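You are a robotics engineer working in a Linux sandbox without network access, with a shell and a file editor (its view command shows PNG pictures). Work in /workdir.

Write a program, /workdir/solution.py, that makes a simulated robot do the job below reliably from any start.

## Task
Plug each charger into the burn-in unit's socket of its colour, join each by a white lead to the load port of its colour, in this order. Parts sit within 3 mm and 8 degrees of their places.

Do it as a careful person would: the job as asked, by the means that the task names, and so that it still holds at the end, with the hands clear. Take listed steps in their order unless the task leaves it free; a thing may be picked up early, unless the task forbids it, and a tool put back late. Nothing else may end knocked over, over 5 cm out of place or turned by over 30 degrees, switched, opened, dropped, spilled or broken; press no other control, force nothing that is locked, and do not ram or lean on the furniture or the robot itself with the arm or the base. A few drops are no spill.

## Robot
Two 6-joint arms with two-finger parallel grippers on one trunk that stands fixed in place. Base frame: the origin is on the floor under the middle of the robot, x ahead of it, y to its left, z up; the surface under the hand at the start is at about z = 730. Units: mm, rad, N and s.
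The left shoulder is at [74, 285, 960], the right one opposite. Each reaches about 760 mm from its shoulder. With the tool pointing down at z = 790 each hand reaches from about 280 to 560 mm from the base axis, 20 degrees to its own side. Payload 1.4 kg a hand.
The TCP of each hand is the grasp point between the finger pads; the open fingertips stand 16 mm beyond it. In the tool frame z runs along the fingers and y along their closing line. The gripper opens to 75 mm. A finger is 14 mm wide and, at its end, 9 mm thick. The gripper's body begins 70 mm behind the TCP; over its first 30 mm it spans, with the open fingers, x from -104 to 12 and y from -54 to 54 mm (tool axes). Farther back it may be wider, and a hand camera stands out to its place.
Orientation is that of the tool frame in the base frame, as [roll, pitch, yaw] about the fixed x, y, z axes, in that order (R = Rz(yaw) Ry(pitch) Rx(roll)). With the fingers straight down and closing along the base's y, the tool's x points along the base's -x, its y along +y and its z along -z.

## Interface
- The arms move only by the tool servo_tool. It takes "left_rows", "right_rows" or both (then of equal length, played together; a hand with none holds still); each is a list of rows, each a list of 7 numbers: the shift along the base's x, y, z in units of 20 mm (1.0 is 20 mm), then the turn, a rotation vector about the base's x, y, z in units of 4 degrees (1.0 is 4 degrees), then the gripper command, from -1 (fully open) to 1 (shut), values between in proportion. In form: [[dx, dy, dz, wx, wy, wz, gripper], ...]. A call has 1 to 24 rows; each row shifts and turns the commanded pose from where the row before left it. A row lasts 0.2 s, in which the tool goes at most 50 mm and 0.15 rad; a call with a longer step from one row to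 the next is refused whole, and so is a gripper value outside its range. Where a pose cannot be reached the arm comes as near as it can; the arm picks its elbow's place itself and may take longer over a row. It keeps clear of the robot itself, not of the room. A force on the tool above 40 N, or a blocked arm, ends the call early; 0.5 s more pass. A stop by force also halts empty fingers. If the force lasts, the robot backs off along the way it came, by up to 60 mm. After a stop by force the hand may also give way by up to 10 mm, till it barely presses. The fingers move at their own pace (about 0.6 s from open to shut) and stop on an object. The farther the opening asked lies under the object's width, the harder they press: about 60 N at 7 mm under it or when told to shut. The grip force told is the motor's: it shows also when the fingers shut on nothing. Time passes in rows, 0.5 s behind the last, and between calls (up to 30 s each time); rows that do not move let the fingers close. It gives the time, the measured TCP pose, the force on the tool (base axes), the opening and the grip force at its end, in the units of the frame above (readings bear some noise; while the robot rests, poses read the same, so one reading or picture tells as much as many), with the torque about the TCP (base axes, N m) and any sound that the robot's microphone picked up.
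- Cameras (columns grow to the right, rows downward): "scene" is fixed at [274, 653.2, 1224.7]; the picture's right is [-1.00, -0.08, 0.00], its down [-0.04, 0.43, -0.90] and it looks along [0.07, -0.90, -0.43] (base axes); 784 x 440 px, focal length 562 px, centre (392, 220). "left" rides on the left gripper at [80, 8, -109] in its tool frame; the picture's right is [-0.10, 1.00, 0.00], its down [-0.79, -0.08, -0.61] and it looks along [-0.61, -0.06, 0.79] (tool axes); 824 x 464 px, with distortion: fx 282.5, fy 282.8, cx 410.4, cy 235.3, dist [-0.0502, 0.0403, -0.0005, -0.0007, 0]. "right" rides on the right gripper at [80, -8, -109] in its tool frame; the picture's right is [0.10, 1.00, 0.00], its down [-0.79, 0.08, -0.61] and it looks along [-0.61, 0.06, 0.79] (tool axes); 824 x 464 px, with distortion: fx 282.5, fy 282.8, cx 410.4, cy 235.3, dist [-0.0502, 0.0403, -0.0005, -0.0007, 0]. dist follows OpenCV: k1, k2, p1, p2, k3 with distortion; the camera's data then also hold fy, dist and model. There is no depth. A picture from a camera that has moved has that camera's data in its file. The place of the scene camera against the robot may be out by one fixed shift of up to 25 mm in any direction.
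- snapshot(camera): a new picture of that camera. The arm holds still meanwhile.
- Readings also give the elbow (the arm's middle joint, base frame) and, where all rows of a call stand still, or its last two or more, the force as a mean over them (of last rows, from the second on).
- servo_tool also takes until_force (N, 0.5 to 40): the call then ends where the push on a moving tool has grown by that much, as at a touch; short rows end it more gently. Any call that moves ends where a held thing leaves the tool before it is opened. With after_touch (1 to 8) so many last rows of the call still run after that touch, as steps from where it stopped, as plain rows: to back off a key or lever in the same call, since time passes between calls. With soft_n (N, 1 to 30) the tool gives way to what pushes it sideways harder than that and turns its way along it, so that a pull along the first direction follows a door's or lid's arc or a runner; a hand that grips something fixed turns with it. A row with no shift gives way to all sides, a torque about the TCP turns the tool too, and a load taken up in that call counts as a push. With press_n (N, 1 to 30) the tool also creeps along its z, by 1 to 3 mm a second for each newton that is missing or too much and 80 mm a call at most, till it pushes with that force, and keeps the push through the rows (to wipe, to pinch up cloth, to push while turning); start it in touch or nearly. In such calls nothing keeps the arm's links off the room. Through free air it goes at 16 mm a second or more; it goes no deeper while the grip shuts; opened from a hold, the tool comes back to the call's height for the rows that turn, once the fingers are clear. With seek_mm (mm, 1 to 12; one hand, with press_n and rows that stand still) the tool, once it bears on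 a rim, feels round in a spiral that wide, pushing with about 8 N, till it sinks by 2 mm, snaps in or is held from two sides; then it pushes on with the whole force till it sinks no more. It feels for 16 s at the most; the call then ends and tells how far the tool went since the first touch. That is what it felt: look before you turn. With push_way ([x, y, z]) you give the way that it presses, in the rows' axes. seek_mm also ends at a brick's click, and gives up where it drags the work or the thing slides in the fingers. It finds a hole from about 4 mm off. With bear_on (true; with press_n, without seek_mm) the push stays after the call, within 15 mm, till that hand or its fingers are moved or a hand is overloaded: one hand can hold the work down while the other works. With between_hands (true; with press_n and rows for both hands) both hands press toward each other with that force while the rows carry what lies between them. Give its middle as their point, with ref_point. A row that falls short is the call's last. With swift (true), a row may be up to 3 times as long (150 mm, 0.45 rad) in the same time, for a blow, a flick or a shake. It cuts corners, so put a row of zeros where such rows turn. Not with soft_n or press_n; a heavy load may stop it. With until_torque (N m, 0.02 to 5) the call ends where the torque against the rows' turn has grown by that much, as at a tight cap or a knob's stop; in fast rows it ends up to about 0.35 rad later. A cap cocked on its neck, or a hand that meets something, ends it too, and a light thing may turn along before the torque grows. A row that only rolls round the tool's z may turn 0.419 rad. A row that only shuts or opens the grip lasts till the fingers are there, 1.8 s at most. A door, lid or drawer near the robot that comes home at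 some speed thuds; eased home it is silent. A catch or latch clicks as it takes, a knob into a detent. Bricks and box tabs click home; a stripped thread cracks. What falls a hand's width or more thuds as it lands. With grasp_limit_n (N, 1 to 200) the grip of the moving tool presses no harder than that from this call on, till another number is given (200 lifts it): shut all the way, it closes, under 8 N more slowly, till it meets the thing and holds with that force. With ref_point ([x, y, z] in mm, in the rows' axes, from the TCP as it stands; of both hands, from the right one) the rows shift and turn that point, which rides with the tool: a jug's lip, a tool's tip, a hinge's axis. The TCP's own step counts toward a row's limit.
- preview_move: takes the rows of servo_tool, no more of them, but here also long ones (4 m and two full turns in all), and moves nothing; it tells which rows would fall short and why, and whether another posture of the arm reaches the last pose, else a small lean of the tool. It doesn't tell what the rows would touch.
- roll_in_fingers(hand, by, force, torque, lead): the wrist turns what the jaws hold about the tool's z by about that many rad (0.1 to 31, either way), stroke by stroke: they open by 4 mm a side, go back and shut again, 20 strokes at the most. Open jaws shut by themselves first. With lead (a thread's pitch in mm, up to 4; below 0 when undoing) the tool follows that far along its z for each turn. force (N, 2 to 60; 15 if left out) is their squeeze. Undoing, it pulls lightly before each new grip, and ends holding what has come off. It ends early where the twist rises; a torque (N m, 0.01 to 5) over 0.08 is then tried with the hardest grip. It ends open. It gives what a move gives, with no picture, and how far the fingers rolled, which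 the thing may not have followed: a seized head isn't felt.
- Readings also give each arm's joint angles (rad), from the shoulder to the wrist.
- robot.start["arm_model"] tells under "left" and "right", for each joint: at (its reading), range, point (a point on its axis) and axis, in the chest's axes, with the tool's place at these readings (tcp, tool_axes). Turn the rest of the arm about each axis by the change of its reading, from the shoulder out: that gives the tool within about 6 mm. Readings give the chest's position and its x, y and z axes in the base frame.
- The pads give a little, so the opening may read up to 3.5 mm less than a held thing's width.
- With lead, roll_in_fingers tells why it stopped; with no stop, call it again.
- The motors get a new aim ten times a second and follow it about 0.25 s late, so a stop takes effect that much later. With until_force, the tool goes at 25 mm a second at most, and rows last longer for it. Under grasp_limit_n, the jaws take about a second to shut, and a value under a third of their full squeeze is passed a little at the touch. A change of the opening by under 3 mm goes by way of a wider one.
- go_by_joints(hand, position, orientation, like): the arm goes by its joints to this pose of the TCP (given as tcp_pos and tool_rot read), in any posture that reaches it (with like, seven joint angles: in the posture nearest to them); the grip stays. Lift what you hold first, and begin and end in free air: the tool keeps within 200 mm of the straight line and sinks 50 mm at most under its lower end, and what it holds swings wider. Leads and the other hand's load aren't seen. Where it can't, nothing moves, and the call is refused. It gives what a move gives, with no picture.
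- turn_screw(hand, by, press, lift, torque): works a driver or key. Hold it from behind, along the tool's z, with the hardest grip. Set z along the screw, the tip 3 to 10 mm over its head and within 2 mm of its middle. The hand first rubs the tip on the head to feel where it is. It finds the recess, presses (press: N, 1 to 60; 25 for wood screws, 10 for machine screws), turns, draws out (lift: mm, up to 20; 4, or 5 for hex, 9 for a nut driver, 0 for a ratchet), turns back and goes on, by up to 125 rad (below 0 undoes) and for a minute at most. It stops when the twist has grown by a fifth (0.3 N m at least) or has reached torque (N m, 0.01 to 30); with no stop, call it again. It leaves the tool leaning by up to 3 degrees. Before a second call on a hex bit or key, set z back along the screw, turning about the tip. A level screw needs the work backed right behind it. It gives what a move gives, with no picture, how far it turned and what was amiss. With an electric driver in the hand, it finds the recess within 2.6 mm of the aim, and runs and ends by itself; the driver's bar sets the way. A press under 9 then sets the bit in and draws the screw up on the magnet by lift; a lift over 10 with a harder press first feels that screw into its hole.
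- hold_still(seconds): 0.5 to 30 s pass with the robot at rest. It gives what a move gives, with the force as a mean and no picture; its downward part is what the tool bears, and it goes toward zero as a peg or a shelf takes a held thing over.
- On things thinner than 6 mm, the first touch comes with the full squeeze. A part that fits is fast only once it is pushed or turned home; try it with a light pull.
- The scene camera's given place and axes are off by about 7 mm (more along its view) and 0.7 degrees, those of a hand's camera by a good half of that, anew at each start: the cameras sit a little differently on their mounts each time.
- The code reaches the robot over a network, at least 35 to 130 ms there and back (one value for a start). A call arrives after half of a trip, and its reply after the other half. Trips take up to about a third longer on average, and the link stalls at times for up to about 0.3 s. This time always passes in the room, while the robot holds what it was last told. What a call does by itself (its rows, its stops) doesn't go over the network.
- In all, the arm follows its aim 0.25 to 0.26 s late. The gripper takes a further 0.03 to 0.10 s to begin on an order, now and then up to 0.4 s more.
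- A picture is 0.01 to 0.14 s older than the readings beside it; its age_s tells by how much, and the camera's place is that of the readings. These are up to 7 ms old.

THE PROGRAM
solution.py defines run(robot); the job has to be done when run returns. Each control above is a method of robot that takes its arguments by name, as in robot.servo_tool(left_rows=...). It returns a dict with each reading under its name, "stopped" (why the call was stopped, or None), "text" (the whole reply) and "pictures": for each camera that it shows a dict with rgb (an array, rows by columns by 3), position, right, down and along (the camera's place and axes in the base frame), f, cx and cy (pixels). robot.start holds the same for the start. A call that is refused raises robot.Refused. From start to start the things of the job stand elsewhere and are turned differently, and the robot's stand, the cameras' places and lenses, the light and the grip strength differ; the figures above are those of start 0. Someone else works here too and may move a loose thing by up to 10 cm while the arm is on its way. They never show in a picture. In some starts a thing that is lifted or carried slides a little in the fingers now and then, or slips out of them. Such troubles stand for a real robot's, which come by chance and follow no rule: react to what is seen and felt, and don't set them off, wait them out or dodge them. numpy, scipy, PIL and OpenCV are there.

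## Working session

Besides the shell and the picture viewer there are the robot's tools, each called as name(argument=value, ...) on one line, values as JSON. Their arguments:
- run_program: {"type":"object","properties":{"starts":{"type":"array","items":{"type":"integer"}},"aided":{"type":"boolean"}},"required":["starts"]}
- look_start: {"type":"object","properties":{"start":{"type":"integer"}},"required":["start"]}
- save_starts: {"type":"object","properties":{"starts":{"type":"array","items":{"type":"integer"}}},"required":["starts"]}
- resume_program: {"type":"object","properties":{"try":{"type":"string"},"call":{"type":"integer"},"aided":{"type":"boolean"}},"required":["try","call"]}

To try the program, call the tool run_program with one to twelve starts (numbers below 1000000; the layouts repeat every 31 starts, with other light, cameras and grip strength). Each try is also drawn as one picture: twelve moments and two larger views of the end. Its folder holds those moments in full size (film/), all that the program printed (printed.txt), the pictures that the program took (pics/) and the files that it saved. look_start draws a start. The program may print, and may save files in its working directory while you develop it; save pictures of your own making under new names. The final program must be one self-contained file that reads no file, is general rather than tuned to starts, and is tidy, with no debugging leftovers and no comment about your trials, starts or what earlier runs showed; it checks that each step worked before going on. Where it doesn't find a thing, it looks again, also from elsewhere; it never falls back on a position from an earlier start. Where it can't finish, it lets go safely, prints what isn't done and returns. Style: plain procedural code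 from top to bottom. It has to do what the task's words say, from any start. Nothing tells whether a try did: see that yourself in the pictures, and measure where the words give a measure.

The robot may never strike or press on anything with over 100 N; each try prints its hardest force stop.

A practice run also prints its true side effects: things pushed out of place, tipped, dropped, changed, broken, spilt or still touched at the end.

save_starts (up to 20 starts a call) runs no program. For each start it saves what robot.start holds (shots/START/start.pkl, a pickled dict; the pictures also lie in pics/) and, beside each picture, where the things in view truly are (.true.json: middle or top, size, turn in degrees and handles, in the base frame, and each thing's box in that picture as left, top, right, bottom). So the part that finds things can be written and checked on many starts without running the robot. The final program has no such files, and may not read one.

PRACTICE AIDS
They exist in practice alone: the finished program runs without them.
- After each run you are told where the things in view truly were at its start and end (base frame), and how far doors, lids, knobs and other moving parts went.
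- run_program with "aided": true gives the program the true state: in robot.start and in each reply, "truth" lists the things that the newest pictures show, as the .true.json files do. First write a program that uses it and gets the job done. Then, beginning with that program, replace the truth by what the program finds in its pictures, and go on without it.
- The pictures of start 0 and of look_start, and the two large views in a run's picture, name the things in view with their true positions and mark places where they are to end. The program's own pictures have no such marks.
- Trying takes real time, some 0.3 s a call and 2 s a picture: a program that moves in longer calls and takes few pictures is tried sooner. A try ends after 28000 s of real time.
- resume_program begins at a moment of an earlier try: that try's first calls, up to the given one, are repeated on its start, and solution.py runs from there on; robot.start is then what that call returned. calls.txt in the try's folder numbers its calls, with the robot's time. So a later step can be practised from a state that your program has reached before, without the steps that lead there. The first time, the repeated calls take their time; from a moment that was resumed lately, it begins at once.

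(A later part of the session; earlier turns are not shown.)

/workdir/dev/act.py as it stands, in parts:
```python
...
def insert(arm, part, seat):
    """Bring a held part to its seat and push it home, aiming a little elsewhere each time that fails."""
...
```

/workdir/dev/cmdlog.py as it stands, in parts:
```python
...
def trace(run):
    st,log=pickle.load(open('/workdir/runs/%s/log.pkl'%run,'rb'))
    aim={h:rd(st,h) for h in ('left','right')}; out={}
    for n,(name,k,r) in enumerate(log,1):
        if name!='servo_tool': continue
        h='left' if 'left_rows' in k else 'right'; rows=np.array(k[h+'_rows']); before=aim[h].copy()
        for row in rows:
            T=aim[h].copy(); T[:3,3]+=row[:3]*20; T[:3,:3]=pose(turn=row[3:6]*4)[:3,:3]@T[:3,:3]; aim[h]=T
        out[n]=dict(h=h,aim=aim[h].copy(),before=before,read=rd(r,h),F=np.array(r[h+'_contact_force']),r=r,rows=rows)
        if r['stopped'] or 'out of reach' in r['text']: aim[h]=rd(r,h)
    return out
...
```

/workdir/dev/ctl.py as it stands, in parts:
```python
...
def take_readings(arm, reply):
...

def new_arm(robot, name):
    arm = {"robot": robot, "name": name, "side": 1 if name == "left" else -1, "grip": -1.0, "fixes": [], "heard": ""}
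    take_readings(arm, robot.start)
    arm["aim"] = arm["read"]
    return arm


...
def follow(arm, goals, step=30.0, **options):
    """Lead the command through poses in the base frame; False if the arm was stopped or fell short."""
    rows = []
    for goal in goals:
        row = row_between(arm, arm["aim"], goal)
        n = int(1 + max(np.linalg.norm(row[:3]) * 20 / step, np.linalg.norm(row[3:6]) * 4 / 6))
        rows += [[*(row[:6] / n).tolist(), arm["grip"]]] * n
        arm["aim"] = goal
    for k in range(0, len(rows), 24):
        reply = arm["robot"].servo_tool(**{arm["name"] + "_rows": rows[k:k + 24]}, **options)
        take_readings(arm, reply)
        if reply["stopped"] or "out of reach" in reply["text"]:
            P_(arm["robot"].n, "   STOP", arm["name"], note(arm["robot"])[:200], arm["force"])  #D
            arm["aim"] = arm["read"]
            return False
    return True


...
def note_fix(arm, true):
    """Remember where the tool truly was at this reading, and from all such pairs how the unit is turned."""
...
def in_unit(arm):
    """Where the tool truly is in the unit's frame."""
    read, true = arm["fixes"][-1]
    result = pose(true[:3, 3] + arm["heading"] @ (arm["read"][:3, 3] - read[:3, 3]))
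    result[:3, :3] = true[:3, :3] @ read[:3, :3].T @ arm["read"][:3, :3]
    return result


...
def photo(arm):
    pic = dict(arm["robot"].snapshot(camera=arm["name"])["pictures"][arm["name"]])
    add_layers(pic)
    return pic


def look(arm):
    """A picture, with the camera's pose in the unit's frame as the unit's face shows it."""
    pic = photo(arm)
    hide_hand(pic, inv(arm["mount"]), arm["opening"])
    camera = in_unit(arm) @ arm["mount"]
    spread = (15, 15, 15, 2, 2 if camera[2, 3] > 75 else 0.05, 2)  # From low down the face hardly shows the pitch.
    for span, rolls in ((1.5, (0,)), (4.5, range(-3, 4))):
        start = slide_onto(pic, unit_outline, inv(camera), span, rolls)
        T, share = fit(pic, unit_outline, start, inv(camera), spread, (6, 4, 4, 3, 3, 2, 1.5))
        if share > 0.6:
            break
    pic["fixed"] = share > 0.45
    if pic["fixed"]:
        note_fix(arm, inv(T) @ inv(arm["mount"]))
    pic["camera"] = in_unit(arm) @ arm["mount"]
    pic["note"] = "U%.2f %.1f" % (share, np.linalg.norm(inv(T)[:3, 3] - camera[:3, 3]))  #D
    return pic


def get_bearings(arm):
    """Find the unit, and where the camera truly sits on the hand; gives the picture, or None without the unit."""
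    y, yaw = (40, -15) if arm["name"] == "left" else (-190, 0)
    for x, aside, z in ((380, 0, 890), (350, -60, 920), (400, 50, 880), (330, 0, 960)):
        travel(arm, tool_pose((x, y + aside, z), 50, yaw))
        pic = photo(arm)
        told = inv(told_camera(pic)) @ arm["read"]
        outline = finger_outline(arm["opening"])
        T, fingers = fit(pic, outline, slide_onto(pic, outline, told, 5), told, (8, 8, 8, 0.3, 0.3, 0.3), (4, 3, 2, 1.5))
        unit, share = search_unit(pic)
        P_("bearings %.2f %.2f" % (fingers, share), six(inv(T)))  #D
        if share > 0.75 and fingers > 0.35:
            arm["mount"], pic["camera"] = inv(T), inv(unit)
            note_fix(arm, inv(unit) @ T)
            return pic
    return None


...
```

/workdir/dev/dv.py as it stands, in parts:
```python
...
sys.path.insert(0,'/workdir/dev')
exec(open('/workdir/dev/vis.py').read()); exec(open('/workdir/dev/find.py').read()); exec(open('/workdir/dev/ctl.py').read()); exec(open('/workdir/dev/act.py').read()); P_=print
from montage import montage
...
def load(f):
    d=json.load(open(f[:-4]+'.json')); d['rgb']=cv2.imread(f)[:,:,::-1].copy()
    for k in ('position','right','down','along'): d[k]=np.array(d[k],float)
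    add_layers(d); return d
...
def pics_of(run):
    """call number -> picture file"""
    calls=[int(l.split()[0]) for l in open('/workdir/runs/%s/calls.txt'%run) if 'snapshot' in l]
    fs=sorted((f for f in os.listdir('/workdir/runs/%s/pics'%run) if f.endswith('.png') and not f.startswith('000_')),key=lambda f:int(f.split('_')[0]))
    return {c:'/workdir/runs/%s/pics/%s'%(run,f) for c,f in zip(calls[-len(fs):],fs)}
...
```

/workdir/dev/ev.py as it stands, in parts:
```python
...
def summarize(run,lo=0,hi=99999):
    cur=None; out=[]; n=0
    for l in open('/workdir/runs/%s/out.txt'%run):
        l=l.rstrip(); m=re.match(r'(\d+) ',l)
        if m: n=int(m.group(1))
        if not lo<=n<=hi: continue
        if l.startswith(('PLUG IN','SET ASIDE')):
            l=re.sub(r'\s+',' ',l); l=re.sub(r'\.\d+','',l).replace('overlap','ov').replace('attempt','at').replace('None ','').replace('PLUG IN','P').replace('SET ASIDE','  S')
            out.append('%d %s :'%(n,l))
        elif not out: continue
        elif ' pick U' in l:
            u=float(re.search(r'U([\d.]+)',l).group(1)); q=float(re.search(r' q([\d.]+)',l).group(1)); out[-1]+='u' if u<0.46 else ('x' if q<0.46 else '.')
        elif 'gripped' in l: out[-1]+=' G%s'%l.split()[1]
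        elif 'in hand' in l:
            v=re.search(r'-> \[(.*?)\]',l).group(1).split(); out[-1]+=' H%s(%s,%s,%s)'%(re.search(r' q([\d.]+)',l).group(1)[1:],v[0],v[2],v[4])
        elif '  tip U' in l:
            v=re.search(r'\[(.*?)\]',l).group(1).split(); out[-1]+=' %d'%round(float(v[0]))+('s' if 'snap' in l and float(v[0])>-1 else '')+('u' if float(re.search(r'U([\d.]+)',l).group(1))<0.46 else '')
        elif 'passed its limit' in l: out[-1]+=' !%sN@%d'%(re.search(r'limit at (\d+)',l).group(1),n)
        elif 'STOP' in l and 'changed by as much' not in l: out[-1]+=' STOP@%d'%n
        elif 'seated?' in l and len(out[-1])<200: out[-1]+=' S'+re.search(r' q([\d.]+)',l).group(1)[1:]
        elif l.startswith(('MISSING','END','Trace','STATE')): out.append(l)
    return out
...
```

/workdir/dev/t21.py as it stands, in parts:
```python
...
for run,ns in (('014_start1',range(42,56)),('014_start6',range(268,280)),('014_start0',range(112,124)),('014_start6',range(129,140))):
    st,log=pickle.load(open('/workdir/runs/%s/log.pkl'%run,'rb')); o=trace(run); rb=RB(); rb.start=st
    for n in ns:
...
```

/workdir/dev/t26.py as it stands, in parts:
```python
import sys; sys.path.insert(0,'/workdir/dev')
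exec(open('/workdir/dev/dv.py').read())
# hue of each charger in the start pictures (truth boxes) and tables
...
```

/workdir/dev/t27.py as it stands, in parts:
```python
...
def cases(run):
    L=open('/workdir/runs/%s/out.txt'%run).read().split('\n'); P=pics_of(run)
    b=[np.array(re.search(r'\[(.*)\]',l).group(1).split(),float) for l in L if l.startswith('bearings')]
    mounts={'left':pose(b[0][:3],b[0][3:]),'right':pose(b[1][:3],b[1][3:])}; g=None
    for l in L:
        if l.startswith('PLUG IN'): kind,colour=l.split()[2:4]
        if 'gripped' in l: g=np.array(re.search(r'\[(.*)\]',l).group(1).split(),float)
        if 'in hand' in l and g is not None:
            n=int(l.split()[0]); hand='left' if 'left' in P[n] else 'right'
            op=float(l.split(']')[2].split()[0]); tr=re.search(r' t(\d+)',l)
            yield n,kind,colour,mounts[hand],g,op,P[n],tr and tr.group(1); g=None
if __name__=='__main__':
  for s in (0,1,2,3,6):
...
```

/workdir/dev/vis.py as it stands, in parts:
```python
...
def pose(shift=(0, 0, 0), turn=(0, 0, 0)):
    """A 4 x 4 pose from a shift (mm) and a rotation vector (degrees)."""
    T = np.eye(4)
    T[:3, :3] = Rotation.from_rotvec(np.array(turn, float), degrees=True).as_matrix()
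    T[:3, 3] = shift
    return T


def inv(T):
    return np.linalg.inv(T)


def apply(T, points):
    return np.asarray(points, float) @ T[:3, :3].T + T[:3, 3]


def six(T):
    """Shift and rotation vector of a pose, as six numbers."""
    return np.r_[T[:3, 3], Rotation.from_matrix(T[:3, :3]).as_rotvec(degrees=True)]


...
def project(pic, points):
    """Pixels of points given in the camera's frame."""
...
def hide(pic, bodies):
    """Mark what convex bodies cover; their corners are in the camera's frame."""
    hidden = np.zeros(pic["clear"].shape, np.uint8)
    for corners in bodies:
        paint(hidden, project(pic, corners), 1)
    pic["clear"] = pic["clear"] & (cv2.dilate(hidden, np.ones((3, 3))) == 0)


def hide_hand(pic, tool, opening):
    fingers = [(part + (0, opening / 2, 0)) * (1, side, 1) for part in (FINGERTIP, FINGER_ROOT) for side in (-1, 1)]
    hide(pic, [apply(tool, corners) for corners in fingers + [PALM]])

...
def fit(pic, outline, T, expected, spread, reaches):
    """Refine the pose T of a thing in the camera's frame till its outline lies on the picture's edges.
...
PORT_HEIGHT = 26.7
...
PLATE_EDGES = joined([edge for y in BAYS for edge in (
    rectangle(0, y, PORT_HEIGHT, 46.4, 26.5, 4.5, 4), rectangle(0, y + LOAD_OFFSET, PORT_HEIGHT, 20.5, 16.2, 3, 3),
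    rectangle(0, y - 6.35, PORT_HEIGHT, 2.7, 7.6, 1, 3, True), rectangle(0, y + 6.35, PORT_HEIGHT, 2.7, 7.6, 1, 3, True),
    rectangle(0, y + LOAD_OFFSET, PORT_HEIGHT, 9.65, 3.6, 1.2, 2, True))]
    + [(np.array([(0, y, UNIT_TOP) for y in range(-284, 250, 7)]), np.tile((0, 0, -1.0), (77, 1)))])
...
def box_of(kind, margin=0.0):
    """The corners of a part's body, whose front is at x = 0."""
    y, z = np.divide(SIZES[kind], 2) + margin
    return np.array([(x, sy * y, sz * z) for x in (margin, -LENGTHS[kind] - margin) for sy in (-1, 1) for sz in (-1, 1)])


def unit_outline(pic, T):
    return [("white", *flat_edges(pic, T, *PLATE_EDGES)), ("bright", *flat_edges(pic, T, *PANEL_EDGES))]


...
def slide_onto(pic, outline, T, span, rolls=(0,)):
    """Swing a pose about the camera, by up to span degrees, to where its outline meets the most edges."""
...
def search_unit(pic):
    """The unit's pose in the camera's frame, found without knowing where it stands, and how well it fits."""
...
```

View /workdir/dev/m.png

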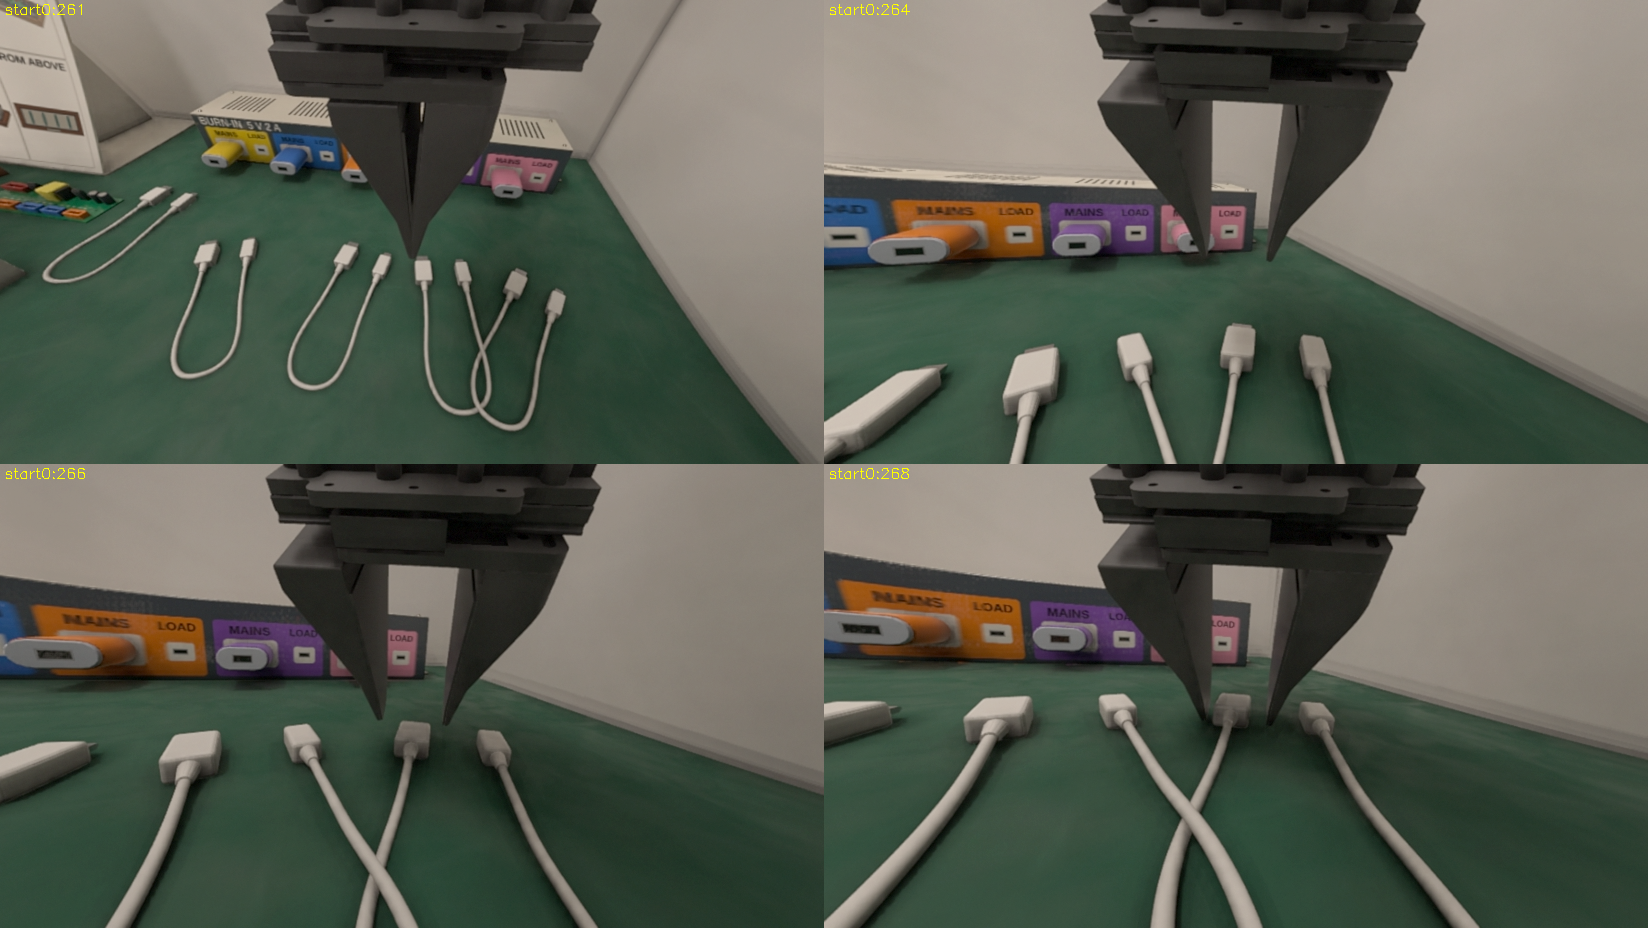

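```bash
cd /workdir && cp dev/act.py dev/old/act15.py && cp dev/ctl.py dev/old/ctl15.py && cp dev/find.py dev/old/find15.py && cp dev/vis.py dev/old/vis15.py && python - <<'E'
import re
s=open('dev/ctl.py').read()
s=s.replace('''        start = slide_onto(pic, unit_outline, inv(camera), span, rolls)
        T, share = fit(pic, unit_outline, start, inv(camera), spread, (6, 4, 4, 3, 3, 2, 1.5))
        if share > 0.6:
            break
''','''        start = slide_onto(pic, unit_outline, inv(camera), span, rolls)
        T, share = fit(without(pic, start, arm["plugged"].values()), unit_outline, start, inv(camera), spread, (6, 4, 4, 3, 3, 2, 1.5))
        if share > 0.7:
            break
''')
s=s.replace('''def new_arm(robot, name):
    arm = {"robot": robot, "name": name, "side": 1 if name == "left" else -1, "grip": -1.0, "fixes": [], "heard": ""}
''','''def new_arm(robot, name, plugged):
    arm = {"robot": robot, "name": name, "side": 1 if name == "left" else -1, "plugged": plugged, "grip": -1.0, "fixes": [], "heard": ""}
''')
open('dev/ctl.py','w').write(s)
s=open('dev/vis.py').read()
s=s.replace('''def unit_outline(pic, T):''','''def without(pic, unit, parts):
    """The picture less what some parts cover; unit is the unit's pose in the camera's frame."""
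    rest = dict(pic)
    hide(rest, [apply(unit @ part["pose"], box_of(part["kind"], 1.5)) for part in parts])
    return rest


def unit_outline(pic, T):''')
open('dev/vis.py','w').write(s)
E
cat > dev/replay.py <<'E'
import sys,re; sys.path.insert(0,'/workdir/dev')
exec(open('/workdir/dev/dv.py').read())
np.set_printoptions(precision=1)
class Fake:
    def snapshot(s,camera): return {'pictures':{camera:s.pic}}
def replay(run,hi=99999):
    st,log=pickle.load(open('/workdir/runs/%s/log.pkl'%run,'rb')); P=pics_of(run)
    L=open('/workdir/runs/%s/out.txt'%run).read().split('\n')
    b=[np.array(re.search(r'\[(.*)\]',l).group(1).split(),float) for l in L if l.startswith('bearings')]
    rb=Fake(); rb.start=st; plugged={}; arms={h:new_arm(rb,h,plugged) for h in('left','right')}
    ev={}; n=0; cur=None
    for l in L:
        m=re.match(r'(\d+) ',l); n=int(m.group(1)) if m else n
        if l.startswith('PLUG IN'): cur=(l.split()[2],int(re.search(r'to (-?\d+)',l).group(1)))
        if 'SURVEY' in l: cur=None
        if 'seated?' in l and cur and float(re.search(r' q([\d.]+)',l).group(1))>0.4: ev[n+4]=cur
    for n,(name,k,r) in enumerate(log[:hi],1):
        if n in ev: kind,y=ev[n]; plugged[kind,y]={'kind':kind,'pose':pose((-0.8-44.1*(kind=='wide'),y,PORT_HEIGHT))}
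        if name=='servo_tool': take_readings(arms['left' if 'left_rows' in k else 'right'],r)
        if name=='snapshot':
            arm=arms[k['camera']]; rb.pic=dict(r['pictures'][k['camera']],rgb=cv2.imread(P[n])[:,:,::-1].copy())
            if 'mount' not in arm:
                v=b[arm['name']=='right']; arm['mount']=pose(v[:3],v[3:]); pic=photo(arm); unit,q=search_unit(pic); note_fix(arm,inv(unit)@inv(arm['mount'])); continue
            yield n,arm,r
if __name__=='__main__':
    for run in sys.argv[1:]:
        S=[]; out=[]
        for n,arm,r in replay(run,760):
            pred=in_unit(arm); pic=look(arm); q,d=map(float,pic['note'][1:].split()); S.append(q)
            if q<0.66: out.append('%d:%.2f/%d'%(n,q,d))
        print(run,'pct',np.percentile(S,[5,25,50,90])*100,' '.join(out[:40]),flush=True)
E
(python dev/replay.py 015_start3 015_start1 > dev/o1.txt 2>&1 &) ; python dev/replay.py 015_start0 015_start6; sleep 20; cat dev/o1.txt
```

```text
015_start0 pct [ 80.  89.  94. 100.] 
015_start6 pct [72.9 83.7 89.  99. ] 401:0.64/4 413:0.65/2
015_start3 pct [78.5 88.  96.  99. ] 68:0.42/18 70:0.42/12 74:0.60/3 82:0.42/19 84:0.57/14 656:0.63/13 660:0.64/6
015_start1 pct [ 83.  90.  97. 100.] 
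```

```bash
cd /workdir && cat > dev/t28.py <<'E'
exec(open('/workdir/dev/replay.py').read().split("if __name__")[0])
import time
ims=[]
for n,arm,r in replay('015_start3',86):
    if n in (68,82):
        pic=photo(arm); hide_hand(pic,inv(arm['mount']),arm['opening']); cam=in_unit(arm)@arm['mount']
        R=[]
        for d in [(0,0,0)]+[(x,y,z) for x in(-12,0,12) for y in (-15,0,15) for z in (0,)]:
            c=pose(d)@cam; s0=slide_onto(pic,unit_outline,inv(c),4.5,range(-3,4))
            T,q=fit(without(pic,s0,arm['plugged'].values()),unit_outline,s0,inv(cam),(15,15,15,2,2,2),(6,4,4,3,3,2,1.5))
            print(n,d,'%.2f'%q,inv(T)[:3,3]-cam[:3,3],six(inv(T)@inv(cam))[3:]); R.append((q,T))
        T=max(R,key=lambda r:r[0])[1]; im=pic['rgb'][:,:,::-1].copy()
        for TT,col in ((inv(cam),(0,0,255)),(T,(0,255,0))):
            for u in project(pic,apply(TT,PLATE_EDGES[0])): cv2.circle(im,tuple(int(v) for v in u),0,col,-1)
        ims.append(im[::-1,::-1])
    look(arm)
cv2.imwrite('dev/m.png',cv2.resize(ims[0],None,fx=1.8,fy=1.8))
E
python dev/t28.py
```

```text
68 (0, 0, 0) 0.42 [-17.4   3.5   5. ] [ 1.2  0.5 -1.6]
68 (-12, -15, 0) 0.58 [ -8.7 -11.  -19. ] [ 3.3 -1.7  0. ]
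68 (-12, 0, 0) 0.97 [-2.2 10.9 -8.3] [ 3.   1.7 -0.6]
68 (-12, 15, 0) 0.97 [-2.  10.9 -8.1] [ 3.   1.8 -0.6]
68 (0, -15, 0) 0.58 [ -8.4 -11.9 -18.9] [ 3.3 -1.7  0.1]
68 (0, 0, 0) 0.42 [-17.4   3.5   5. ] [ 1.2  0.5 -1.6]
68 (0, 15, 0) 0.36 [-2.6 13.  -7.6] [ 1.5  1.3 -0.6]
68 (12, -15, 0) 0.40 [ -8.9 -11.6 -17.6] [ 3.  -1.9  0.1]
68 (12, 0, 0) 0.43 [-17.2   3.5   5.1] [ 1.2  0.5 -1.6]
68 (12, 15, 0) 0.48 [-2.9 12.9  2.9] [ 1.7  1.7 -0.7]
82 (0, 0, 0) 0.42 [-18.8   1.3   4.2] [ 1.1  0.1 -1.6]
82 (-12, -15, 0) 0.58 [ -8.5 -12.8 -18.4] [ 3.2 -1.5  0.1]
82 (-12, 0, 0) 0.95 [-2.7  9.2 -8.3] [ 3.   1.8 -0.6]
82 (-12, 15, 0) 0.95 [-2.7  9.1 -8.3] [ 3.   1.8 -0.6]
82 (0, -15, 0) 0.58 [ -8.8 -12.8 -18.5] [ 3.2 -1.6  0.1]
82 (0, 0, 0) 0.42 [-18.8   1.3   4.2] [ 1.1  0.1 -1.6]
82 (0, 15, 0) 0.35 [-2.6 12.  -6.4] [ 0.9  1.5 -0.6]
82 (12, -15, 0) 0.41 [-13.8 -13.  -13. ] [ 2.6 -1.6 -0.4]
82 (12, 0, 0) 0.43 [-18.6   1.3   4.2] [ 1.1  0.2 -1.6]
82 (12, 15, 0) 0.48 [-3.  11.1  2.7] [ 1.7  1.8 -0.7]
```

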